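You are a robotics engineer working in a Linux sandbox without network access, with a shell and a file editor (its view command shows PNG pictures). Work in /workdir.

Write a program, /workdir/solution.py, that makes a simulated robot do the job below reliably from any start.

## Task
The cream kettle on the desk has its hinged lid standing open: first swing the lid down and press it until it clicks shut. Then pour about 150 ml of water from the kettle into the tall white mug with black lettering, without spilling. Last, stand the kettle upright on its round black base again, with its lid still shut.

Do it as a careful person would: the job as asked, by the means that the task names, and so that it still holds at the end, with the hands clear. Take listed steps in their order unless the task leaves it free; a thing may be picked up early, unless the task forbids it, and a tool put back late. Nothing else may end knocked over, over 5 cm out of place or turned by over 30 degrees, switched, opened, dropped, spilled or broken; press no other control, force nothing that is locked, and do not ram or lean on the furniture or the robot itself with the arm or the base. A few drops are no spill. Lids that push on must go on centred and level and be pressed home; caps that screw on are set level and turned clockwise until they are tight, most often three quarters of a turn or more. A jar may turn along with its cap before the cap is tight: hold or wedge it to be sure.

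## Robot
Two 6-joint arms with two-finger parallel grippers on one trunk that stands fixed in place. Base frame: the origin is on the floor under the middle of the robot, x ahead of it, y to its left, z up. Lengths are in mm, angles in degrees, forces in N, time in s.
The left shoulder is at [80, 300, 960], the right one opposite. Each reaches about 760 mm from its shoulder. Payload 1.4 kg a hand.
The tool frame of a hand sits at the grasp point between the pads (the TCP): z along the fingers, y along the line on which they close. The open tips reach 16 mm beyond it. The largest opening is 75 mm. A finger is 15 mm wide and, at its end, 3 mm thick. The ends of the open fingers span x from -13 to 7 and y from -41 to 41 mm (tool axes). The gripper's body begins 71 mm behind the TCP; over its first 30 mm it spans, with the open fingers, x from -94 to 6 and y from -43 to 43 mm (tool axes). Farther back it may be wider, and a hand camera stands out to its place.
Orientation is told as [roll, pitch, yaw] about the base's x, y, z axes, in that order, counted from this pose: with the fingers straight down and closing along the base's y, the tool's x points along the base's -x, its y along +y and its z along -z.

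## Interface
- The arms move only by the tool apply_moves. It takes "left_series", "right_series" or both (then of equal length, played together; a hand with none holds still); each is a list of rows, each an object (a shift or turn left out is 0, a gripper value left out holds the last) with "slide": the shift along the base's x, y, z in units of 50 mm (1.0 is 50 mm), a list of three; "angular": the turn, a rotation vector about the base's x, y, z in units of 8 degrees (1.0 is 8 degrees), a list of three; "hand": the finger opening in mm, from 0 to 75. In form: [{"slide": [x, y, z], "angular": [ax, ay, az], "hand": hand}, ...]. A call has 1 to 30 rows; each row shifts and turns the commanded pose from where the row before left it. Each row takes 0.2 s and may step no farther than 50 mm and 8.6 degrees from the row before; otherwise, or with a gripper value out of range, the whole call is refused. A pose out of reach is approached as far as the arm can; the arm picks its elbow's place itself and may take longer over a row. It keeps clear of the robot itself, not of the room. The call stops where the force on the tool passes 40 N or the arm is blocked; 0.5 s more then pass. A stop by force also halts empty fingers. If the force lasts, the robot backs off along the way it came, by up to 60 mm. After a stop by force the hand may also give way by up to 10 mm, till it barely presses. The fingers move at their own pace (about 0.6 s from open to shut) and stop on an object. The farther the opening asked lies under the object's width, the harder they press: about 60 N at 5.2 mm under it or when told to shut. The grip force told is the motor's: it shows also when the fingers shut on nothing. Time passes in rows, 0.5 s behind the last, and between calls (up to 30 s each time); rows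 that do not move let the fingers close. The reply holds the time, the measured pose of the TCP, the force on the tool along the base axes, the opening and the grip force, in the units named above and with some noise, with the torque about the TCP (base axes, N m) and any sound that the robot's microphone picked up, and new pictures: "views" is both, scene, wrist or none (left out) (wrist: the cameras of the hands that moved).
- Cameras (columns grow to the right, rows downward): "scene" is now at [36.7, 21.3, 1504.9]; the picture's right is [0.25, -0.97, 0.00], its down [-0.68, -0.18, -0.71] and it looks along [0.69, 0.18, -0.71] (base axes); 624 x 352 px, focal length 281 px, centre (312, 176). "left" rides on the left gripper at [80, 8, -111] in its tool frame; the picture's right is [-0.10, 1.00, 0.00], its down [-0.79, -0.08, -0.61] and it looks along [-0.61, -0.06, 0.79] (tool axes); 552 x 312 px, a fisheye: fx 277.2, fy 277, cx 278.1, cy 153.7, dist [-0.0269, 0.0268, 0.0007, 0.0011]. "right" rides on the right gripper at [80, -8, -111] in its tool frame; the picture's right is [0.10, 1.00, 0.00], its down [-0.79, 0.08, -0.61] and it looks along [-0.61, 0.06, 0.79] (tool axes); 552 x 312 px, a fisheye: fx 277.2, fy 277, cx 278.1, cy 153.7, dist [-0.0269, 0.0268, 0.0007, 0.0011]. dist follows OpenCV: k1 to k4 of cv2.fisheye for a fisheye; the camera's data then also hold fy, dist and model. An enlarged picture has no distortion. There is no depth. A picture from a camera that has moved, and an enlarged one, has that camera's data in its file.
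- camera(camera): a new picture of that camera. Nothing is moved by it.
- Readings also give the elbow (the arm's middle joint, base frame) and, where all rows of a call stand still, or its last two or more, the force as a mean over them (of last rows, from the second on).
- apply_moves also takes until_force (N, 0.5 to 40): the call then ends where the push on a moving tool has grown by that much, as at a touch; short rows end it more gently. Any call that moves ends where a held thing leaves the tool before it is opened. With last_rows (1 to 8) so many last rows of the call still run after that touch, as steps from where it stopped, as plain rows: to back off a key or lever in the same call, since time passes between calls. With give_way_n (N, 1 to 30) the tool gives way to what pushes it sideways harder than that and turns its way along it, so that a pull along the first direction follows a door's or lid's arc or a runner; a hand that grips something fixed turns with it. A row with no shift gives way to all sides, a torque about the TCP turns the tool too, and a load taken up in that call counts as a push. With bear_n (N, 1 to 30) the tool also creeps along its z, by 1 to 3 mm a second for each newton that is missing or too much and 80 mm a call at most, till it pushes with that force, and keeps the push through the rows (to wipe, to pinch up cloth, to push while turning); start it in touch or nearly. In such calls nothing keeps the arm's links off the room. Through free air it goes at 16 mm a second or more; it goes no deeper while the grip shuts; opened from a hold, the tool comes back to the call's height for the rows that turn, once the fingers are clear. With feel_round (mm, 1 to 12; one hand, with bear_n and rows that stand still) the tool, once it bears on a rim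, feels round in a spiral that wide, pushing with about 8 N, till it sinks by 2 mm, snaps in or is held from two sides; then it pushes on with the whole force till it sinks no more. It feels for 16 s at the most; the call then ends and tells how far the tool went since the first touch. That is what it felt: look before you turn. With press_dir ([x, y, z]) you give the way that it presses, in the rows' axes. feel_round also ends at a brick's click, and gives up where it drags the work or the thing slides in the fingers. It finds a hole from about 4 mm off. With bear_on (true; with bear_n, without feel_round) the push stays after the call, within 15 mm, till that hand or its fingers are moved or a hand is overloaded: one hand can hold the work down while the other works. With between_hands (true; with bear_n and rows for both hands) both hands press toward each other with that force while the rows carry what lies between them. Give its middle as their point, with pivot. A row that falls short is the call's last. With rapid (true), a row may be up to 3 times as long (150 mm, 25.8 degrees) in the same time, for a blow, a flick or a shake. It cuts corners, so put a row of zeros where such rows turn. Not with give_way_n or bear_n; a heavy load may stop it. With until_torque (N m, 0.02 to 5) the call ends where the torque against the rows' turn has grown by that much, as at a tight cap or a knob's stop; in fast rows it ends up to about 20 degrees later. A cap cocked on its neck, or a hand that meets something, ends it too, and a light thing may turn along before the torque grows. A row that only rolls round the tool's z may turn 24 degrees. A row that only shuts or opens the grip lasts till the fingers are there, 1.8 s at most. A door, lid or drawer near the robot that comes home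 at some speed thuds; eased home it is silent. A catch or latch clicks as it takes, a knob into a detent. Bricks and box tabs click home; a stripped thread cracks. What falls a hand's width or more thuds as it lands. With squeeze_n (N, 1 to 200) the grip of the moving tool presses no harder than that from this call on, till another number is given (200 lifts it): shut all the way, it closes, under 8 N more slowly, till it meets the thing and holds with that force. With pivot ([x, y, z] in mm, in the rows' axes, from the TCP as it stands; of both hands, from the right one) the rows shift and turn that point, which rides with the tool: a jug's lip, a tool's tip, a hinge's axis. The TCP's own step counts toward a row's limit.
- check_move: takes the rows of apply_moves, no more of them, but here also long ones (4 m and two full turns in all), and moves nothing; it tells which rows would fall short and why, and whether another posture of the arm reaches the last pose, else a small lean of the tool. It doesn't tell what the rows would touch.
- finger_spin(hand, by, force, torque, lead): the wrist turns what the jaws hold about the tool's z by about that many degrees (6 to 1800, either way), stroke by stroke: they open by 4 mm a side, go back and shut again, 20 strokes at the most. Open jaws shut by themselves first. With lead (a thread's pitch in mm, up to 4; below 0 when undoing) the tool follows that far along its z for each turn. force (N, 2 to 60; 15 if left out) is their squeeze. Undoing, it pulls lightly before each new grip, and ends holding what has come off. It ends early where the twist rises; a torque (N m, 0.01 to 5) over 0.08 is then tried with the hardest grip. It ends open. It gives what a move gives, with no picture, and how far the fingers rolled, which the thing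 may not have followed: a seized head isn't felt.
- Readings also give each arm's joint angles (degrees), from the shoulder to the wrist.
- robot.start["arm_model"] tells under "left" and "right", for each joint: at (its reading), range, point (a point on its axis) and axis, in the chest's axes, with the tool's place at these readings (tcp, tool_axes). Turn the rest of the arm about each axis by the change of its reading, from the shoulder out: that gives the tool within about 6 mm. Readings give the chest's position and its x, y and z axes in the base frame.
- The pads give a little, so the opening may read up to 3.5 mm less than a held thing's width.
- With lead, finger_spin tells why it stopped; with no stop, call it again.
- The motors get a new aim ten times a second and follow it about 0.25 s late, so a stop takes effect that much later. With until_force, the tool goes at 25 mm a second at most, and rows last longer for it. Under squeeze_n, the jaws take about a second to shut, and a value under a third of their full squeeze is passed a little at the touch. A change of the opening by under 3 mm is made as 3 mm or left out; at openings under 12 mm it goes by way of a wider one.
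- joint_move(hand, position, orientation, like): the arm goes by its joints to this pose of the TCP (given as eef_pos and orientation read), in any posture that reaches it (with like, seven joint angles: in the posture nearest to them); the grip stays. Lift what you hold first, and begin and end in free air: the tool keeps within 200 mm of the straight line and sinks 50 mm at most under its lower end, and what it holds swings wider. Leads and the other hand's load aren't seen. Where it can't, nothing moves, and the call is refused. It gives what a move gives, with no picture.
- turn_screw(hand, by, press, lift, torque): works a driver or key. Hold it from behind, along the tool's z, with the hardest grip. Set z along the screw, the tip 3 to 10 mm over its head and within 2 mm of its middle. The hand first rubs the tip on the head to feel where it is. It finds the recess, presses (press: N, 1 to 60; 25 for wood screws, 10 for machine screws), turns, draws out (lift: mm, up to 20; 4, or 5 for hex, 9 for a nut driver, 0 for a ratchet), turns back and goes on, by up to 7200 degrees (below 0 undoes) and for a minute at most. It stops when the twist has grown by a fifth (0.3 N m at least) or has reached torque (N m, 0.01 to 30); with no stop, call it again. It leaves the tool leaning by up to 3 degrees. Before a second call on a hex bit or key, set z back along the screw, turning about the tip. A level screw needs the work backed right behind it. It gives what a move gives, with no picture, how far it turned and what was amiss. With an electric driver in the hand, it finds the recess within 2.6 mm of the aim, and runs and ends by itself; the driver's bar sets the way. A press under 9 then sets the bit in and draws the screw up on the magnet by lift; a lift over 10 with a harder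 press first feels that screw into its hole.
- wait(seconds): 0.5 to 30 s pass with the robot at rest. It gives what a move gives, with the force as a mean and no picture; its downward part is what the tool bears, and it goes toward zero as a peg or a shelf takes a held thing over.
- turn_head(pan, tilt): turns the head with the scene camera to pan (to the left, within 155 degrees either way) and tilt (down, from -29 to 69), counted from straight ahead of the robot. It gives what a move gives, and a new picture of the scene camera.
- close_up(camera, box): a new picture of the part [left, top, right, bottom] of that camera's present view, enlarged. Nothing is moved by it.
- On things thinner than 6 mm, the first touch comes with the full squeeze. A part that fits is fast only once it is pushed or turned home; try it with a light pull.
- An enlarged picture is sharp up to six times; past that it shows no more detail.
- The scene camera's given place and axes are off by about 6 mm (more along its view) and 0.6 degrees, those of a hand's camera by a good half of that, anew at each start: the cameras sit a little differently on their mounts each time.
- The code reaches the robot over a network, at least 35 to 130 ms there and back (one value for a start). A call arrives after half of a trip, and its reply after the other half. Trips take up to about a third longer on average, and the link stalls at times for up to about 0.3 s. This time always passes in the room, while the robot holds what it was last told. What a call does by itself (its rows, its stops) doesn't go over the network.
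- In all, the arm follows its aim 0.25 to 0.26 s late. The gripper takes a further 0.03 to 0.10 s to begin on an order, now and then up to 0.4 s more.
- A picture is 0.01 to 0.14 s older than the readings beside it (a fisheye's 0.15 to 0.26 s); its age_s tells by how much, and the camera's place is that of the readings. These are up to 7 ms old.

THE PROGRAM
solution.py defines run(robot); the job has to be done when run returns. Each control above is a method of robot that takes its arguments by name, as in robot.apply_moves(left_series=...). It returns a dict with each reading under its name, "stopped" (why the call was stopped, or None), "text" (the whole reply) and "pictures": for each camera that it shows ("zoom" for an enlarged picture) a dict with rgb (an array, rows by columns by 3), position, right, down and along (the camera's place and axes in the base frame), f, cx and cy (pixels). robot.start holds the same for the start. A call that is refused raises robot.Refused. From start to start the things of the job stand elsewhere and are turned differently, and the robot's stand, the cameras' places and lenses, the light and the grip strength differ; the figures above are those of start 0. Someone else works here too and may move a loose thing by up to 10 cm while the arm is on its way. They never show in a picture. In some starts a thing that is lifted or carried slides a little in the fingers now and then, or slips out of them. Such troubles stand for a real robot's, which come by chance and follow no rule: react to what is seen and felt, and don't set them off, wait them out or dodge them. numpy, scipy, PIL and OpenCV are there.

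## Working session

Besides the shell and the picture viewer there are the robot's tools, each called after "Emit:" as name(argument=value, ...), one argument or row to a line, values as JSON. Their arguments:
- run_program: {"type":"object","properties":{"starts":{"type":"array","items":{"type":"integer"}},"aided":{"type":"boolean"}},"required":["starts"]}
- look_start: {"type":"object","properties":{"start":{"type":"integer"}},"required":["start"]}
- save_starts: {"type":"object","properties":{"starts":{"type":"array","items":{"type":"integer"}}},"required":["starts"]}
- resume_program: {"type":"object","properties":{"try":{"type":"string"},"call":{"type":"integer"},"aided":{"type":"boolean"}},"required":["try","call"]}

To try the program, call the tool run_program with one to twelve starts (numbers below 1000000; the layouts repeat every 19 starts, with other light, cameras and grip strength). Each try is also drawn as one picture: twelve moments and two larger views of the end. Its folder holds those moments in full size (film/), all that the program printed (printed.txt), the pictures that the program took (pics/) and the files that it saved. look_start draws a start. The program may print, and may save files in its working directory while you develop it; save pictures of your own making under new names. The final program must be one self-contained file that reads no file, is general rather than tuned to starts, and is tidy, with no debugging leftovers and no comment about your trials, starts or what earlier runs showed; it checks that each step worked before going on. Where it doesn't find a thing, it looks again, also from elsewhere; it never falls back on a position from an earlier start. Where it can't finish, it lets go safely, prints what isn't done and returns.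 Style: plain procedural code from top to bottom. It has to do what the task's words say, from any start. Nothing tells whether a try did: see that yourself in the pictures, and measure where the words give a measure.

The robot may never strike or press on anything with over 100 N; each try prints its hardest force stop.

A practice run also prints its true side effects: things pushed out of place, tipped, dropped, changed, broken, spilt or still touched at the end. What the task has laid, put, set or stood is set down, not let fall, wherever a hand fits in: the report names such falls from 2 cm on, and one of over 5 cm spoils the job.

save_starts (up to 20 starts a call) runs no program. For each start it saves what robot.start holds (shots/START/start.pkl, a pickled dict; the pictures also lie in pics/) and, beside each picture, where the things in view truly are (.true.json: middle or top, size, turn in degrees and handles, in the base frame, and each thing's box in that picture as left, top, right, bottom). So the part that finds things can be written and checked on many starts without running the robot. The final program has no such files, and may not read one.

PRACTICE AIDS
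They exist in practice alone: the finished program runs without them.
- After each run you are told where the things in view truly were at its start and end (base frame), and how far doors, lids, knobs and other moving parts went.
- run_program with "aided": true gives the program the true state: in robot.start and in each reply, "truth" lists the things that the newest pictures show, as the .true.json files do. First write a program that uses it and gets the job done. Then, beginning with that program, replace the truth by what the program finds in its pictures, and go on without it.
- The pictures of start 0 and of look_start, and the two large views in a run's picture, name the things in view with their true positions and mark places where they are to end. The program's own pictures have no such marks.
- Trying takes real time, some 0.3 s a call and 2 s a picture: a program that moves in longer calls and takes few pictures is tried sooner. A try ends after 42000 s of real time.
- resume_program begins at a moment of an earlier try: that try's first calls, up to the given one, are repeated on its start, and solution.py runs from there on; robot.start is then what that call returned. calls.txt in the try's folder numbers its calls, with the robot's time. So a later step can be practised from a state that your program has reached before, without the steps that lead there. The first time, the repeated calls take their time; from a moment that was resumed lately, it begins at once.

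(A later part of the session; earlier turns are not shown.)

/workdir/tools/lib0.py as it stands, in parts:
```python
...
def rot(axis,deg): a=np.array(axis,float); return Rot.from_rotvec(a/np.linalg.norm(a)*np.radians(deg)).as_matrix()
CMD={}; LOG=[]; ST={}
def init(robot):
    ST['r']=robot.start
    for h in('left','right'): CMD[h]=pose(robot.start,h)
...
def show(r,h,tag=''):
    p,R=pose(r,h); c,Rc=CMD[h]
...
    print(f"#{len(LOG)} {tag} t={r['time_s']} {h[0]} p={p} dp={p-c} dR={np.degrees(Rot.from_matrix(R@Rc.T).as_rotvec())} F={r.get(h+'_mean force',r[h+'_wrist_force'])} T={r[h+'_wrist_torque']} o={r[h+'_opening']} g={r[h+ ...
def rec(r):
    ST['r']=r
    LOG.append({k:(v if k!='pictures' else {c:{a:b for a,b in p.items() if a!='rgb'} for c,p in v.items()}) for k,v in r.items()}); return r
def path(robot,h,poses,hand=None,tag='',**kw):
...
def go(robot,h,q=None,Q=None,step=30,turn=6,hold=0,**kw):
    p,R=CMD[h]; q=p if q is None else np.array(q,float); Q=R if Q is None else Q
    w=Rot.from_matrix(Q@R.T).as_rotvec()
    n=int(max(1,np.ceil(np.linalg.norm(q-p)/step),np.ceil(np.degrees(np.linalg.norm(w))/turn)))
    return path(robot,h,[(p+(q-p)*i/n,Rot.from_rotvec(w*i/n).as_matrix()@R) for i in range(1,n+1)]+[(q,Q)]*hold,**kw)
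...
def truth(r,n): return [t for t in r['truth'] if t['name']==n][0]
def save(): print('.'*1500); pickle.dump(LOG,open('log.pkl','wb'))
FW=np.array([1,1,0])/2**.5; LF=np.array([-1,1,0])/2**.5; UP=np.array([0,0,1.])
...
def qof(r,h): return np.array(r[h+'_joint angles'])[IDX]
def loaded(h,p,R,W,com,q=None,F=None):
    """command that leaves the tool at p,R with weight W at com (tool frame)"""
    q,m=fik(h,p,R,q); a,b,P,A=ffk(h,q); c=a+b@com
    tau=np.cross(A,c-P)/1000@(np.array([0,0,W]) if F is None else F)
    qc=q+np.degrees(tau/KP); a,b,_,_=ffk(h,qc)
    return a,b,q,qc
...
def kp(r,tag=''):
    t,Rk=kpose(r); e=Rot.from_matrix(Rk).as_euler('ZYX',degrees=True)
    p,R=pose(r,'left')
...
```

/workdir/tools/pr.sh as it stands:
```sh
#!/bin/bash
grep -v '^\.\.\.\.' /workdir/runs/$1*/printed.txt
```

```bash
cd /workdir; tools/pr.sh 012 | cut -c1-220
```

```text
       foot=[571.4 146.8 805.9] yaw,tilt,roll=[49.7  3.6 15.1] inhand=[105.1 134.6 -21.8] [ 4.1  1.2 -4.7]
#1 up t=69.6 l p=[503.7  22.8 900.9] dp=[0. 0. 0.] dR=[0. 0. 0.] F=[-0.09, -0.36, -16.91] T=[-0.48, 0.24, 0.19] o=19.9 g=60.2 q=[ 25  26   0 114 -22  69   2] stopped in row 8 (left hand): the arm was blocked; t 
       foot=[544.5 146.6 794.9] yaw,tilt,roll=[47.1  9.1 21.1] inhand=[ 95.  137.9 -13.4] [ 5.6  2.7 -1.3]
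#2 up t=71.8 l p=[501.3  24.5 905.1] dp=[ -2.4   1.7 -30.8] dR=[ 1.8  1.9 -0.5] F=[1.77, -0.77, -12.71] T=[-0.92, 0.02, -0.09] o=19.8 g=59.7 q=[ 25  25   0 112 -16  69   2]  
       foot=[541.  148.2 797.4] yaw,tilt,roll=[45.8 10.3 23.1] inhand=[ 97.4 137.5  -8.6] [6.  2.2 0.3]
#3 up t=74.5 l p=[488.3  28.7 910.9] dp=[0. 0. 0.] dR=[0. 0. 0.] F=[-0.22, -0.32, -14.8] T=[-0.25, -0.21, 0.03] o=19.8 g=59.8 q=[ 25  23   0 109  -5  68   3] stopped in row 8 (left hand): the arm was blocked; t 
       foot=[526.1 147.4 803. ] yaw,tilt,roll=[42.1 15.2 26.3] inhand=[ 90.  138.1   2.4] [7.2 3.  5.7]
#4 up t=76.7 l p=[479.5  32.3 915.4] dp=[ -8.8   3.6 -30.5] dR=[ 1.9  3.8 -0.3] F=[1.59, -0.85, -9.14] T=[-0.67, -0.17, -0.21] o=19.6 g=59.9 q=[ 25  23   0 106   3  68   2]  
       foot=[511.7 153.2 807.2] yaw,tilt,roll=[42.4 17.3 30.4] inhand=[ 90.7 138.3   4.6] [6.9 2.8 6.4]
#5 pitch t=78.9 l p=[477.4  36.4 916.2] dp=[-10.9   7.7 -29.7] dR=[3.2 5.5 0.8] F=[4.81, -2.21, -3.5] T=[-0.05, 0.07, 0.11] o=19.6 g=59.9 q=[ 25  21   0 110  -3  68   4]  
       foot=[509.9 154.1 804.9] yaw,tilt,roll=[42.7 17.3 27.7] inhand=[ 91.  137.8   4. ] [6.7 2.9 6.4]
#6 pitch t=81.3 l p=[477.6  36.9 916.3] dp=[-10.7   8.2 -29.6] dR=[3.2 6.  1.4] F=[2.73, -2.27, -1.94] T=[0.16, 0.1, 0.31] o=19.6 g=60.0 q=[ 24  20   0 116 -13  67   6]  
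       foot=[511.5 151.8 801.2] yaw,tilt,roll=[43.6 16.6 23.9] inhand=[ 92.3 138.2  -0.8] [6.1 2.9 4.7]
#7 pitch t=83.7 l p=[478.3  37.2 916.3] dp=[-10.    8.5 -29.6] dR=[3.1 6.2 1.6] F=[0.33, -1.41, -1.93] T=[0.06, 0.06, 0.4] o=19.6 g=59.9 q=[ 24  20   0 121 -22  66   7]  
       foot=[516.5 148.  797.4] yaw,tilt,roll=[44.  16.2 19.1] inhand=[ 92.9 138.7  -4.2] [6.3 2.7 3.3]
#8 pitch t=85.8 l p=[476.9  37.9 915.9] dp=[-11.4   9.2 -30. ] dR=[3.4 6.6 1.9] F=[-1.33, 0.07, -1.13] T=[-0.01, 0.06, 0.36] o=19.6 g=60.2 q=[ 24  20   0 125 -32  66   9]  
       foot=[519.5 145.  793.6] yaw,tilt,roll=[43.8 15.8 15.2] inhand=[ 93.7 139.3  -6.9] [5.7 2.6 2.7]
#9 pitch t=88.2 l p=[480.   36.2 915.3] dp=[ -8.3   7.5 -30.6] dR=[3.4 6.6 1.5] F=[-0.1, -0.7, -0.55] T=[0.17, 0.17, 0.32] o=19.6 g=60.1 q=[ 23  22   0 128 -42  64  10]  
       foot=[530.7 136.3 789. ] yaw,tilt,roll=[42.2 15.5 10.1] inhand=[ 94.5 139.9  -7.4] [5.6 2.7 2.5]
#10 wait t=93.8 l p=[480.   36.2 915.3] dp=[ -8.3   7.5 -30.6] dR=[3.4 6.5 1.4] F=[-0.88, -0.58, -1.09] T=[0.22, 0.17, 0.28] o=19.6 g=59.8 q=[ 23  22   0 128 -43  64  10]  
       foot=[531.  136.2 789. ] yaw,tilt,roll=[42.1 15.5 10. ] inhand=[ 94.5 139.9  -7.5] [5.6 2.6 2.6]
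#11 down t=95.6 l p=[481.3  33.6 911.3] dp=[ -7.    4.9 -19.6] dR=[2.4 4.2 0.7] F=[-1.05, -0.49, 0.46] T=[0.37, 0.16, 0.22] o=19.5 g=59.7 q=[ 23  24   0 129 -48  64  10]  
       foot=[537.6 132.5 786.4] yaw,tilt,roll=[41.6 14.2  7.8] inhand=[ 93.9 140.1  -9.7] [5.6 2.7 1.8]
#12 down t=97.4 l p=[485.1  31.3 906.6] dp=[-3.2  2.6 -9.3] dR=[1.8 1.9 0.4] F=[-1.24, -0.7, 1.18] T=[0.27, -0.01, 0.22] o=19.6 g=59.9 q=[ 23  26   0 130 -53  64  10]  
       foot=[545.6 130.1 783.9] yaw,tilt,roll=[41.3 12.7  6.4] inhand=[ 93.5 140.  -11.6] [5.2 2.7 1.4]
#13 down t=99.2 l p=[487.4  28.8 900.9] dp=[-0.9  0.1  0. ] dR=[ 1.7 -0.7 -0.1] F=[-0.47, -0.49, 2.49] T=[0.48, -0.04, 0.14] o=19.6 g=59.7 q=[ 23  29   0 130 -58  63   9]  
       foot=[554.6 127.5 780.8] yaw,tilt,roll=[40.7 10.4  4.8] inhand=[ 93.4 140.7 -12.1] [5.  3.2 0.9]
```

```bash
cd /workdir; sed -i "s/def save(): print('.'\*1500); pickle/def save(): pickle/" tools/lib0.py; cat > exp6.py <<'E'
def run(robot):
    init(robot); h='left'
    p,R=CMD[h]; q=qof(robot.start,h)
    com=R.T@(np.array([620,117,850.])-p)
    P=[]
    for i in range(1,26):
        W=min(18,i*2); dz=max(0,i-8)*12
        a,b,q,qc=loaded(h,p+UP*dz,R,W,com,q); P.append((a,b))
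    print(q,qc-q,a-p-UP*dz)
    r=path(robot,h,P+[P[-1]]*4); kp(r)
    for i in range(2):
        r=rec(robot.wait(seconds=3)); show(r,'left','wait'); kp(r)
    for i in range(3):
        r=go(robot,h,None,rot(FW,-3)@CMD[h][1],turn=1,hold=3,tag='pitch'); kp(r)
    r=go(robot,h,CMD[h][0]+UP*20,step=5,hold=3,tag='up'); kp(r)
    save()
E
cat tools/lib0.py exp6.py > solution.py
```

```text
(no output)
```

Emit:
resume_program(
  try="006_start0",
  call=35,
  aided=true,
)

```text
start 0: the program ran to its end; ended at 77 s after 7 calls; force stops 0; side effects: kettle is still touched; picture: runs/013_start0/film.png
truly, at the start (base frame, mm): kettle lid middle [578.0, 82.0, 1022.0], turned to 81.7 degrees (shut 0.0, open 82.0); kettle middle [593.0, 98.0, 864.0], turned -135.0 degrees; tall mug middle [548.0, -165.0, 813.0], turned -65.0 degrees; word block middle [453.0, -318.0, 957.0], turned -135.0 degrees; kettle switch middle [508.0, 149.0, 788.0], turned to 0.0 degrees (shut 0.0, open 14.0); sequin jar middle [516.0, -368.0, 983.0], turned -135.0 degrees; sealed sequin tube middle [516.0, -368.0, 976.0], turned -135.0 degrees; kettle base middle [615.0, 120.0, 761.0], turned -135.0 degrees; sequin jar lid middle [516.0, -368.0, 1062.0], turned -135.0 degrees; sequin jar middle [544.0, -453.0, 983.0], turned -135.0 degrees; sealed sequin tube middle [544.0, -453.0, 976.0], turned -135.0 degrees; desk top right drawer middle [566.0, 125.0, 636.0], slid to 0.0 (shut 0.0, open 330.0); sequin jar lid middle [544.0, -453.0, 1062.0], turned -135.0 degrees; paper holder middle [477.0, -534.0, 1025.0], turned -135.0 degrees; banded paper bundle middle [506.0, -503.0, 1063.0], turned -135.0 degrees; banded paper bundle middle [486.0, -523.0, 1063.0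], turned -135.0 degrees
truly, at the end (base frame, mm): kettle lid middle [611.0, 118.0, 978.0], turned to -0.0 degrees (shut 0.0, open 82.0); kettle middle [552.0, 108.0, 892.0], turned -135.0 degrees; tall mug middle [548.0, -165.0, 813.0], turned -65.0 degrees; kettle base top [617.0, 120.0, 767.0], turned -15.0 degrees; kettle switch middle [447.0, 168.0, 859.0], turned to -0.0 degrees (shut 0.0, open 14.0); word block middle [453.0, -318.0, 957.0], turned -135.0 degrees; kettle base middle [617.0, 120.0, 761.0], turned -135.0 degrees; sequin jar middle [516.0, -368.0, 983.0], turned -135.0 degrees; sealed sequin tube middle [516.0, -368.0, 976.0], turned -135.0 degrees; tape dispenser middle [728.0, -120.0, 786.0], turned -130.0 degrees; sequin jar lid middle [516.0, -368.0, 1062.0], turned -135.0 degrees; sequin jar middle [544.0, -453.0, 983.0], turned -135.0 degrees; sealed sequin tube middle [544.0, -453.0, 976.0], turned -135.0 degrees; tape runner middle [822.0, -27.0, 766.0], turned -55.0 degrees; sequin jar lid middle [544.0, -453.0, 1062.0], turned -135.0 degrees; paper holder middle [477.0, -534.0, 1025.0], turned -135.0 degrees
truly, parts that move: kettle lid turns from 0 (shut) to 82 (open) degrees: 81.7 at the start, -0 to 81.7 on the way, -0 at the end; kettle switch turns from 0 (shut) to 14 (open) degrees: 0 at the start, 0 to 0 on the way, -0 at the end; desk top right drawer slides from 0 (shut) to 330 (open) mm: 0 at the start, 0 to 0 on the way, 0 at the end
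[ 25.1  16.3 103.6 -21.6  68.8  -0.8] [  0.   -7.3  -6.3 -25.6   1.1 -13.3] [-14.   20.2 226.6]
#1  t=60.8 l p=[532.9  16.2 994.8] dp=[0. 0. 0.] dR=[0. 0. 0.] F=[0.88, -0.27, -16.62] T=[-1.44, 0.43, -0.01] o=20.3 g=60.3 q=[ 25  20   0 105 -16  70  -1] stopped in row 29 (left hand): the arm was blocked;  
       foot=[591.8 132.8 887. ] yaw,tilt,roll=[47.   4.4 11.6] inhand=[101.7 135.2  -8.1] [ 6.8  1.3 -1.8]
#2 wait t=64.4 l p=[528.4  17.9 981.7] dp=[ -4.5   1.7 -13.1] dR=[ 0.9  1.7 -0.1] F=[1.73, -0.81, -11.6] T=[-1.11, 0.88, 0.09] o=20.3 g=59.7 q=[ 25  21   0 106 -16  70  -1]  
       foot=[585.2 135.8 874.6] yaw,tilt,roll=[47.2  4.9 13.1] inhand=[100.8 135.6  -7.6] [ 7.1  1.2 -1.9]
#3 wait t=68.0 l p=[528.5  17.9 981.9] dp=[ -4.4   1.7 -12.9] dR=[ 0.9  1.7 -0.2] F=[1.62, -0.9, -11.72] T=[-1.13, 0.84, 0.07] o=20.3 g=60.0 q=[ 25  21   0 106 -16  70  -1]  
       foot=[585.2 136.1 874.8] yaw,tilt,roll=[47.2  4.8 13.2] inhand=[101.  135.6  -8.1] [ 7.1  1.3 -2.1]
#4 pitch t=70.2 l p=[494.1  24.9 910.8] dp=[0. 0. 0.] dR=[0. 0. 0.] F=[2.65, -1.21, -9.25] T=[-0.69, 0.29, 0.09] o=20.4 g=59.5 q=[ 25  24   0 110 -10  68   5] stopped in row 6 (left hand): the arm was blocked; t 
       foot=[526.1 144.7 801.2] yaw,tilt,roll=[48.3 13.8 24.9] inhand=[ 92.5 137.1  -5.7] [ 7.5  2.1 -0.5]
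#5 pitch t=72.5 l p=[493.9  24.  905.5] dp=[0. 0. 0.] dR=[0. 0. 0.] F=[1.77, -1.13, -6.9] T=[0.01, -0.23, 0.16] o=20.2 g=59.7 q=[ 25  24   0 113 -16  68   5] stopped in row 6 (left hand): the arm was blocked; t 
       foot=[537.8 137.7 796.1] yaw,tilt,roll=[45.  13.5 20.6] inhand=[ 86.9 138.9   0.2] [8.5 3.  1.9]
#6 pitch t=74.5 l p=[492.5  23.  902.8] dp=[-1.4 -1.  -2.7] dR=[ 1.1  0.1 -0.1] F=[0.62, -2.0, 0.66] T=[0.25, -0.19, 0.32] o=20.2 g=59.9 q=[ 25  24   0 116 -21  68   5]  
       foot=[539.  137.  793.9] yaw,tilt,roll=[45.3 12.1 18.7] inhand=[ 87.  139.4  -2.7] [8.5 3.3 0.9]
#7 up t=76.5 l p=[490.5  24.3 904.9] dp=[ -3.4   0.3 -20.6] dR=[ 1.5  0.9 -0.1] F=[0.75, -1.58, -7.23] T=[-0.35, -0.4, -0.12] o=20.2 g=60.5 q=[ 25  24   0 115 -19  68   5]  
       foot=[536.1 138.4 794.7] yaw,tilt,roll=[45.  12.6 19.5] inhand=[ 88.1 139.6  -1.4] [8.3 3.3 1.4]
```

```bash
cd /workdir; tools/pr.sh 013 | cut -c1-220 | head -7
```

```text
[ 25.1  16.3 103.6 -21.6  68.8  -0.8] [  0.   -7.3  -6.3 -25.6   1.1 -13.3] [-14.   20.2 226.6]
#1  t=60.8 l p=[532.9  16.2 994.8] dp=[0. 0. 0.] dR=[0. 0. 0.] F=[0.88, -0.27, -16.62] T=[-1.44, 0.43, -0.01] o=20.3 g=60.3 q=[ 25  20   0 105 -16  70  -1] stopped in row 29 (left hand): the arm was blocked;  
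       foot=[591.8 132.8 887. ] yaw,tilt,roll=[47.   4.4 11.6] inhand=[101.7 135.2  -8.1] [ 6.8  1.3 -1.8]
#2 wait t=64.4 l p=[528.4  17.9 981.7] dp=[ -4.5   1.7 -13.1] dR=[ 0.9  1.7 -0.1] F=[1.73, -0.81, -11.6] T=[-1.11, 0.88, 0.09] o=20.3 g=59.7 q=[ 25  21   0 106 -16  70  -1]  
       foot=[585.2 135.8 874.6] yaw,tilt,roll=[47.2  4.9 13.1] inhand=[100.8 135.6  -7.6] [ 7.1  1.2 -1.9]
#3 wait t=68.0 l p=[528.5  17.9 981.9] dp=[ -4.4   1.7 -12.9] dR=[ 0.9  1.7 -0.2] F=[1.62, -0.9, -11.72] T=[-1.13, 0.84, 0.07] o=20.3 g=60.0 q=[ 25  21   0 106 -16  70  -1]  
       foot=[585.2 136.1 874.8] yaw,tilt,roll=[47.2  4.8 13.2] inhand=[101.  135.6  -8.1] [ 7.1  1.3 -2.1]
```

```bash
cd /workdir; cat > exp7.py <<'E'
def run(robot):
    init(robot); h='left'
    kp(ST['r'])
    def J(r): print('   ',qof(r,h),r['left_wrist_force'],r['left_wrist_torque'],r['left_orientation'])
    J(ST['r'])
    for n in (1,1,3,6):
        r=path(robot,h,[CMD[h]]*n,tag='still'); kp(r); J(r)
    r=go(robot,h,CMD[h][0]+UP*10,step=5,hold=3,tag='up'); kp(r); J(r)
    save()
E
cat tools/lib0.py exp7.py > solution.py; tail -8 runs/013_start0/calls.txt | head -3
```

```text
35 53.9 s close_up
36 60.8 s apply_moves
37 64.4 s wait
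```

Emit:
resume_program(
  try="013_start0",
  call=37,
  aided=true,
)

```text
start 0: the program ran to its end; ended at 72 s after 5 calls; force stops 0; side effects: kettle is still touched; picture: runs/014_start0/film.png
truly, at the start (base frame, mm): kettle lid middle [578.0, 82.0, 1022.0], turned to 81.7 degrees (shut 0.0, open 82.0); kettle middle [593.0, 98.0, 864.0], turned -135.0 degrees; tall mug middle [548.0, -165.0, 813.0], turned -65.0 degrees; word block middle [453.0, -318.0, 957.0], turned -135.0 degrees; kettle switch middle [508.0, 149.0, 788.0], turned to 0.0 degrees (shut 0.0, open 14.0); sequin jar middle [516.0, -368.0, 983.0], turned -135.0 degrees; sealed sequin tube middle [516.0, -368.0, 976.0], turned -135.0 degrees; kettle base middle [615.0, 120.0, 761.0], turned -135.0 degrees; sequin jar lid middle [516.0, -368.0, 1062.0], turned -135.0 degrees; sequin jar middle [544.0, -453.0, 983.0], turned -135.0 degrees; sealed sequin tube middle [544.0, -453.0, 976.0], turned -135.0 degrees; desk top right drawer middle [566.0, 125.0, 636.0], slid to 0.0 (shut 0.0, open 330.0); sequin jar lid middle [544.0, -453.0, 1062.0], turned -135.0 degrees; paper holder middle [477.0, -534.0, 1025.0], turned -135.0 degrees; banded paper bundle middle [506.0, -503.0, 1063.0], turned -135.0 degrees; banded paper bundle middle [486.0, -523.0, 1063.0], turned -135.0 degrees
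truly, at the end (base frame, mm): kettle lid middle [618.0, 111.0, 975.0], turned to -0.0 degrees (shut 0.0, open 82.0); kettle middle [550.0, 107.0, 896.0], turned -137.0 degrees; tall mug middle [548.0, -165.0, 813.0], turned -65.0 degrees; kettle base top [617.0, 120.0, 767.0], turned -15.0 degrees; kettle switch middle [446.0, 173.0, 876.0], turned to -0.0 degrees (shut 0.0, open 14.0); word block middle [453.0, -318.0, 957.0], turned -135.0 degrees; kettle base middle [617.0, 120.0, 761.0], turned -135.0 degrees; sequin jar middle [516.0, -368.0, 983.0], turned -135.0 degrees; sealed sequin tube middle [516.0, -368.0, 976.0], turned -135.0 degrees; sequin jar lid middle [516.0, -368.0, 1062.0], turned -135.0 degrees; tape dispenser middle [728.0, -120.0, 786.0], turned -130.0 degrees; sequin jar middle [544.0, -453.0, 983.0], turned -135.0 degrees; sealed sequin tube middle [544.0, -453.0, 976.0], turned -135.0 degrees; tape runner middle [822.0, -27.0, 766.0], turned -55.0 degrees; sequin jar lid middle [544.0, -453.0, 1062.0], turned -135.0 degrees; paper holder middle [477.0, -534.0, 1025.0], turned -135.0 degrees
truly, parts that move: kettle lid turns from 0 (shut) to 82 (open) degrees: 81.7 at the start, -0 to 81.7 on the way, -0 at the end; kettle switch turns from 0 (shut) to 14 (open) degrees: 0 at the start, 0 to 0 on the way, -0 at the end; desk top right drawer slides from 0 (shut) to 330 (open) mm: 0 at the start, 0 to 0 on the way, 0 at the end
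       foot=[585.2 135.8 874.6] yaw,tilt,roll=[47.2  4.9 13.1] inhand=[100.8 135.5  -7.3] [ 7.1  1.2 -1.9]
    [ 25.   20.8 106.3 -15.8  69.6  -0.7] [1.7, -1.1, -10.7] [-1.08, 0.86, 0.08] [-18.7, -68.9, -26.8]
#1 still t=65.7 l p=[489.5  27.1 912.8] dp=[0. 0. 0.] dR=[0. 0. 0.] F=[1.82, -0.51, -11.51] T=[-0.78, 0.54, 0.07] o=20.3 g=60.0 q=[ 25  24   0 108  -5  68   4] stopped in row 1 (left hand): the arm was blocked; t 
       foot=[525.4 142.  802.4] yaw,tilt,roll=[44.3 15.6 25.2] inhand=[ 90.3 136.    4.6] [8.4 2.4 4. ]
    [ 25.2  23.5 108.3  -5.4  68.3   3.5] [0.0, -0.2, -7.7] [-0.78, 0.54, 0.07] [-26.0, -52.1, -19.8]
#2 still t=67.0 l p=[486.5  26.3 910.1] dp=[0. 0. 0.] dR=[0. 0. 0.] F=[0.39, -0.49, -6.2] T=[-0.05, -0.13, 0.11] o=20.2 g=60.2 q=[ 25  24   0 108  -5  68   4] stopped in row 1 (left hand): the arm was blocked; t 
       foot=[525.8 141.5 802.1] yaw,tilt,roll=[43.6 15.6 25.2] inhand=[ 85.5 138.5   4.6] [8.8 3.2 4.2]
    [ 25.3  23.7 108.5  -5.2  67.9   3.9] [-1.3, 0.4, -0.2] [-0.05, -0.13, 0.11] [-26.6, -51.4, -19.6]
#3 still t=68.1 l p=[486.6  26.3 910.1] dp=[0.1 0.  0. ] dR=[ 0.1 -0.   0.1] F=[-0.55, -0.34, -0.78] T=[-0.19, -0.17, 0.09] o=20.2 g=60.0 q=[ 25  24   0 108  -5  68   4]  
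       foot=[525.8 141.5 802.1] yaw,tilt,roll=[43.6 15.6 25.2] inhand=[ 85.5 138.4   4.8] [8.8 3.2 4.3]
    [ 25.3  23.7 108.5  -5.2  68.    3.8] [-0.5, -1.2, -0.7] [-0.19, -0.17, 0.09] [-26.5, -51.4, -19.6]
#4 still t=69.9 l p=[486.6  26.3 910.1] dp=[0.1 0.  0. ] dR=[ 0.1 -0.   0.1] F=[-0.38, -0.04, -0.86] T=[-0.22, -0.14, 0.08] o=20.2 g=60.0 q=[ 25  24   0 108  -5  68   4]  
       foot=[526.2 141.6 802.1] yaw,tilt,roll=[43.5 15.5 25.2] inhand=[ 85.3 138.7   5. ] [8.8 3.3 4.3]
    [ 25.3  23.7 108.5  -5.2  68.    3.8] [-1.0, -0.1, -1.2] [-0.22, -0.14, 0.08] [-26.5, -51.4, -19.6]
#5 up t=71.5 l p=[486.3  26.7 910.6] dp=[-0.2  0.4 -9.5] dR=[ 0.3  0.  -0.1] F=[-0.71, -0.01, -5.91] T=[-0.59, -0.31, -0.13] o=20.2 g=59.7 q=[ 25  24   0 108  -5  68   4]  
       foot=[525.9 141.8 802. ] yaw,tilt,roll=[43.4 15.7 25.4] inhand=[ 86.1 138.5   5.7] [8.8 3.  4.4]
    [ 25.3  23.6 108.3  -4.7  67.9   3.5] [-0.6, -0.2, -5.7] [-0.59, -0.31, -0.13] [-26.2, -51.3, -20.0]
```

```bash
cd /workdir && ls && cat tools/lib0.py && cat exp7.py && cat tools/kin.py
```

```text
exp1.py
exp2.py
exp3.py
exp4.py
exp5.py
exp6.py
exp7.py
pics
runs
shots
solution.py
start0
tools
v
import numpy as np, pickle
from scipy.spatial.transform import Rotation as Rot
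np.set_printoptions(precision=1,suppress=True,linewidth=170)
R0=np.diag([-1.,1,-1])
def rpy(r,p,y): return Rot.from_euler('xyz',[r,p,y],degrees=True).as_matrix()@R0
def torpy(R): return Rot.from_matrix(R@R0).as_euler('xyz',degrees=True)
def aim(yaw,el,roll=0): return rpy(0,-(90-el),yaw)@Rot.from_euler('z',roll,degrees=True).as_matrix()
def rot(axis,deg): a=np.array(axis,float); return Rot.from_rotvec(a/np.linalg.norm(a)*np.radians(deg)).as_matrix()
CMD={}; LOG=[]; ST={}
def init(robot):
    ST['r']=robot.start
    for h in('left','right'): CMD[h]=pose(robot.start,h)
def pose(r,h): return np.array(r[h+'_eef_pos'],float),rpy(*r[h+'_orientation'])
def show(r,h,tag=''):
    p,R=pose(r,h); c,Rc=CMD[h]
    extra=[l for l in r['text'].split('\n') if not l.startswith(('left_','right_','chest','head','time_s','left joints allow','right joints allow','stops so far','stopped in row'))]
    print(f"#{len(LOG)} {tag} t={r['time_s']} {h[0]} p={p} dp={p-c} dR={np.degrees(Rot.from_matrix(R@Rc.T).as_rotvec())} F={r.get(h+'_mean force',r[h+'_wrist_force'])} T={r[h+'_wrist_torque']} o={r[h+'_opening']} g={r[h+'_grasp_force']} q={np.round(r[h+'_joint angles']).astype(int)} {(r['stopped'] or '')[:52]} {extra or ''}")
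def rec(r):
    ST['r']=r
    LOG.append({k:(v if k!='pictures' else {c:{a:b for a,b in p.items() if a!='rgb'} for c,p in v.items()}) for k,v in r.items()}); return r
def path(robot,h,poses,hand=None,tag='',**kw):
    p,R=CMD[h]; rows=[]
    for q,Q in poses:
        row={'slide':((q-p)/50).tolist(),'angular':(np.degrees(Rot.from_matrix(Q@R.T).as_rotvec())/8).tolist()}
        if hand is not None: row['hand']=hand
        rows.append(row); p,R=q,Q
    CMD[h]=(p,R)
    for i in range(0,len(rows),30):
        k=dict(kw)
        if i+30<len(rows): k.pop('views',None)
        r=rec(robot.apply_moves(**{h+'_series':rows[i:i+30]},**k))
        if r['stopped'] or 'out of reach' in r['text']: CMD[h]=pose(r,h); break
    show(r,h,tag); return r
def go(robot,h,q=None,Q=None,step=30,turn=6,hold=0,**kw):
    p,R=CMD[h]; q=p if q is None else np.array(q,float); Q=R if Q is None else Q
    w=Rot.from_matrix(Q@R.T).as_rotvec()
    n=int(max(1,np.ceil(np.linalg.norm(q-p)/step),np.ceil(np.degrees(np.linalg.norm(w))/turn)))
    return path(robot,h,[(p+(q-p)*i/n,Rot.from_rotvec(w*i/n).as_matrix()@R) for i in range(1,n+1)]+[(q,Q)]*hold,**kw)
def proj(p,P):
    d=np.array(P,float)-p['position']; x,y,z=d@p['right'],d@p['down'],d@p['along']
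    if p.get('model')=='fisheye':
        r=np.hypot(x,y); t=np.arctan2(r,z); k=p['dist']; t=t*(1+k[0]*t**2+k[1]*t**4+k[2]*t**6+k[3]*t**8)
        return p['cx']+p['f']*t*x/r,p['cy']+p['fy']*t*y/r
    return p['cx']+p['f']*x/z, p['cy']+p['f']*y/z
def head(robot,pan,tilt):
    r=rec(robot.turn_head(pan=pan,tilt=tilt)); ST['scene']=r['pictures']['scene']; return r
def zoom(robot,P,half,cam='scene',pic=None):
    p=pic or ST['scene']; u,v=proj(p,P); h=half*p['f']/np.linalg.norm(np.array(P)-p['position'])
    H,W=p['rgb'].shape[:2]; w=h*W/H
    u=np.clip(u,w,W-w); v=np.clip(v,h,H-h)
    return rec(robot.close_up(camera=cam,box=[float(u-w),float(v-h),float(u+w),float(v+h)]))
def truth(r,n): return [t for t in r['truth'] if t['name']==n][0]
def save(): pickle.dump(LOG,open('log.pkl','wb'))
FW=np.array([1,1,0])/2**.5; LF=np.array([-1,1,0])/2**.5; UP=np.array([0,0,1.])

def kinfo(r,tag=''):
    o=[]
    for t in r.get('truth',[]):
        if t['name']=='kettle': o.append(f"K c={t['centre']} yaw={t['yaw']} tilt={t['tilt']} h={t['handles'][0]}")
        if t['name']=='kettle lid': o.append(f"lid={t['now']} piv={t['pivot']} ax={t['axis']}")
        if t['name'] in('kettle','tall mug'):
            x={k:v for k,v in t.items() if k not in ('name','centre','yaw','tilt','now','handles','size','foot_top_z','box')}
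            if x: o.append(str(x))
    print('      ',tag,' | '.join(o))

AM={'left': {'at': [0.24, 26.68, 0.0, 93.15, 59.56, 90.25, -0.35], 'range': [[-148.0, 173.0], [-88.0, 118.0], [0.0, 0.0], [2.0, 175.0], [-88.0, 88.0], [2.0, 178.0], [-118.0, 118.0]], 'point': [[60.0, 300.0, -40.9], [80.0, 299.9, 0.0], [80.0, 299.9, 0.0], [198.5, 299.4, 235.9], [440.9, 298.4, 166.1], [481.2, 298.2, 92.5], [442.1, 298.6, 56.8]], 'axis': [[0.0, 0.0, -1.0], [0.0042, 1.0, 0.0], [0.0, 0.0, 0.0], [0.0042, 1.0, 0.0], [0.0042, 1.0, 0.0], [0.9999, -0.0042, 0.0106], [-0.0106, -0.0043, 0.9999]], 'tcp': [399.5, 299.6, -74.7], 'tool_axes': [[-0.9999, 0.0104, -0.0105], [0.0103, 0.9999, 0.0044], [0.0106, 0.0043, -0.9999]]}, 'right': {'at': [11.12, 7.79, 0.0, 118.78, 54.05, 90.34, 10.85], 'range': [[-148.0, 173.0], [-88.0, 118.0], [0.0, 0.0], [2.0, 175.0], [-88.0, 88.0], [2.0, 178.0], [-118.0, 118.0]], 'point': [[60.0, -300.0, -40.9], [79.6, -296.1, 0.0], [79.6, -296.1, 0.0], [114.7, -289.2, 261.6], [342.9, -244.3, 163.8], [380.9, -236.9, 89.3], [341.8, -244.8, 54.5]], 'axis': [[0.0, 0.0, 1.0], [-0.1929, 0.9812, 0.0], [0.0, 0.0, 0.0], [-0.1929, 0.9812, 0.0], [-0.1929, 0.9812, 0.0], [-0.9812, -0.1929, 0.0108], [-0.0095, -0.0078, -0.9999]], 'tcp': [296.5, -246.0, -76.1], 'tool_axes': [[-0.9999, -0.0047, 0.0095], [-0.0048, 1.0, -0.0078], [-0.0095, -0.0078, -0.9999]]}}
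IDX=[0,1,3,4,5,6]; CH=np.array([0,0,960.])
def _rm(a,t):
    K=np.array([[0,-a[2],a[1]],[a[2],0,-a[0]],[-a[1],a[0],0]]); return np.eye(3)+np.sin(t)*K+(1-np.cos(t))*K@K
_M={}
for h in AM:
    m=AM[h]; ax=np.array(m['axis'])[IDX]; ax/=np.linalg.norm(ax,axis=1)[:,None]
    u,_,v=np.linalg.svd(np.array(m['tool_axes']).T)
    _M[h]=(ax,np.array(m['point'])[IDX]+CH,np.array(m['at'])[IDX],np.array(m['range'])[IDX],np.array(m['tcp'])+CH,u@v)
def ffk(h,q):
    ax,pt,at,rg,tcp,T=_M[h]; R=np.eye(3); t=np.zeros(3); P=[];A=[]
    for a,c,d in zip(ax,pt,np.radians(q-at)):
        P.append(R@c+t); A.append(R@a); Ri=_rm(a,d); t=R@(c-Ri@c)+t; R=R@Ri
    return R@tcp+t,R@T,np.array(P),np.array(A)
def fik(h,p,R,q=None,it=40):
    rg=_M[h][3]; q=np.array([0,20,100,0,90,0.]) if q is None else q.copy()
    for i in range(it):
        a,b,P,A=ffk(h,q); e=np.r_[p-a,200*Rot.from_matrix(R@b.T).as_rotvec()]
        if np.linalg.norm(e)<.2: break
        J=np.c_[np.cross(A,a-P),200*A].T
        d=np.degrees(np.linalg.solve(J.T@J+30*np.eye(6),J.T@e)); d*=min(1,25/abs(d).max())
        q=np.clip(q+d,rg[:,0],rg[:,1])
    lo=rg[:,0].copy(); lo[2]=25
    mar=min((q-lo).min(),(rg[:,1]-q).min())
    return q,(mar if np.linalg.norm(e)<1 else -np.linalg.norm(e))

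KP=np.array([80,80,80,10,10,10.])
def qof(r,h): return np.array(r[h+'_joint angles'])[IDX]
def loaded(h,p,R,W,com,q=None,F=None):
    """command that leaves the tool at p,R with weight W at com (tool frame)"""
    q,m=fik(h,p,R,q); a,b,P,A=ffk(h,q); c=a+b@com
    tau=np.cross(A,c-P)/1000@(np.array([0,0,W]) if F is None else F)
    qc=q+np.degrees(tau/KP); a,b,_,_=ffk(h,qc)
    return a,b,q,qc
KPTS=[('kettle','centre',(-31.5,0,98)),('kettle','handles',(-124.5,0,113)),('kettle lid','pivot',(-61,0,199)),('kettle switch','pivot',(-36,63,22)),('kettle switch','handles',(-57.3,101.1,26))]
def kpose(r):
    T={t['name']:t for t in r['truth']}; a=[];b=[]
    for n,k,x in KPTS:
        if n in T and k in T[n]: a.append(x); b.append(np.ravel(T[n][k])[:3])
    if 'kettle lid' in T:
        a.append((-61,-60,199)); b.append(np.array(T['kettle lid']['pivot'])+60*np.array(T['kettle lid']['axis']))
    a=np.array(a,float); b=np.array(b,float)
    Rk=Rot.align_vectors(b-b.mean(0),a-a.mean(0))[0].as_matrix()
    return b.mean(0)-Rk@a.mean(0),Rk
def kp(r,tag=''):
    t,Rk=kpose(r); e=Rot.from_matrix(Rk).as_euler('ZYX',degrees=True)
    p,R=pose(r,'left')
    print(f"      {tag} foot={t} yaw,tilt,roll={e} inhand={R.T@(t-p)} {np.degrees(Rot.from_matrix(Rk.T@R@aim(-90,0).T).as_rotvec())}")
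def run(robot):
    init(robot); h='left'
    kp(ST['r'])
    def J(r): print('   ',qof(r,h),r['left_wrist_force'],r['left_wrist_torque'],r['left_orientation'])
    J(ST['r'])
    for n in (1,1,3,6):
        r=path(robot,h,[CMD[h]]*n,tag='still'); kp(r); J(r)
    r=go(robot,h,CMD[h][0]+UP*10,step=5,hold=3,tag='up'); kp(r); J(r)
    save()
import numpy as np, pickle
from scipy.spatial.transform import Rotation as Rot
from scipy.optimize import least_squares
S=pickle.load(open('/workdir/shots/0/start.pkl','rb'))
AM=S['arm_model']; CH=np.array([0,0,960.])
R0=np.diag([-1.,1,-1])
def rpy(r,p,y): return Rot.from_euler('xyz',[r,p,y],degrees=True).as_matrix()@R0
def fk(h,q,full=False):
    m=AM[h]; R=np.eye(3); t=np.zeros(3); pts=[]; axs=[]
    for i in range(7):
        a=np.array(m['axis'][i]); c=np.array(m['point'][i])
        pts.append(R@c+t+CH); axs.append(R@a)
        if not a.any(): continue
        Ri=Rot.from_rotvec(a/np.linalg.norm(a)*np.radians(q[i]-m['at'][i])).as_matrix()
        t=R@(c-Ri@c)+t; R=R@Ri
    p=R@np.array(m['tcp'])+t+CH; Rt=R@np.array(m['tool_axes']).T
    return (p,Rt,np.array(pts),np.array(axs)) if full else (p,Rt)
IDX=[0,1,3,4,5,6]
def ik(h,p,R,q0=None):
    m=AM[h]; q0=np.array(m['at'] if q0 is None else q0,float)
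    rg=np.array(m['range'])[IDX]
    def f(x):
        q=np.zeros(7); q[IDX]=x
        a,b=fk(h,q)
        return np.r_[a-p,300*Rot.from_matrix(b@R.T).as_rotvec()]
    r=least_squares(f,np.clip(q0[IDX],rg[:,0]+.1,rg[:,1]-.1),bounds=(rg[:,0],rg[:,1]))
    q=np.zeros(7); q[IDX]=r.x
    return q,np.linalg.norm(r.fun)
def look_R(cam_along, cam_down_hint, h):
    s=1 if h=='left' else -1
    Rc=np.array([[-0.10*s,1,0],[-0.79,-0.08*s,-0.61],[-0.61,-0.06*s,0.79]]).T
    u,_,v=np.linalg.svd(Rc); Rc=u@v
    a=np.array(cam_along,float); a/=np.linalg.norm(a)
    d=np.array(cam_down_hint,float); d-=a*(a@d); d/=np.linalg.norm(d)
    return np.c_[np.cross(d,a),d,a]@Rc.T
def _rm(a,t):
    K=np.array([[0,-a[2],a[1]],[a[2],0,-a[0]],[-a[1],a[0],0]]); return np.eye(3)+np.sin(t)*K+(1-np.cos(t))*K@K
_M={}
for h in AM:
    m=AM[h]; ax=np.array(m['axis'])[IDX]; ax/=np.linalg.norm(ax,axis=1)[:,None]
    u,_,v=np.linalg.svd(np.array(m['tool_axes']).T)
    _M[h]=(ax,np.array(m['point'])[IDX]+CH,np.array(m['at'])[IDX],np.array(m['range'])[IDX],np.array(m['tcp'])+CH,u@v)
def ffk(h,q):
    ax,pt,at,rg,tcp,T=_M[h]; R=np.eye(3); t=np.zeros(3); P=[];A=[]
    for a,c,d in zip(ax,pt,np.radians(q-at)):
        P.append(R@c+t); A.append(R@a); Ri=_rm(a,d); t=R@(c-Ri@c)+t; R=R@Ri
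    return R@tcp+t,R@T,np.array(P),np.array(A)
def fik(h,p,R,q=None,it=40):
    rg=_M[h][3]; q=np.array([0,20,100,0,90,0.]) if q is None else q.copy()
    for i in range(it):
        a,b,P,A=ffk(h,q); e=np.r_[p-a,200*Rot.from_matrix(R@b.T).as_rotvec()]
        if np.linalg.norm(e)<.2: break
        J=np.c_[np.cross(A,a-P),200*A].T
        d=np.degrees(np.linalg.solve(J.T@J+30*np.eye(6),J.T@e)); d*=min(1,25/abs(d).max())
        q=np.clip(q+d,rg[:,0],rg[:,1])
    lo=rg[:,0].copy(); lo[2]=25
    mar=min((q-lo).min(),(rg[:,1]-q).min())
    return q,(mar if np.linalg.norm(e)<1 else -np.linalg.norm(e))
def rot(axis,deg): a=np.array(axis,float); return _rm(a/np.linalg.norm(a),np.radians(deg))
def layouts():
    import json; out=[]
    for i in range(19):
        T={}
        for c in ['scene','left','right']:
            for t in json.load(open(f'/workdir/shots/{i}/pics/000_{c}.true.json'))['things']: T.setdefault(t['name'],t)
        m=T['tall mug']; a=np.radians(m['yaw'])
        out.append((np.array(T['kettle base']['centre'][:2]),np.array(m['centre'][:2])-19.5*np.array([np.cos(a),np.sin(a)]),m['yaw']))
    return out
```

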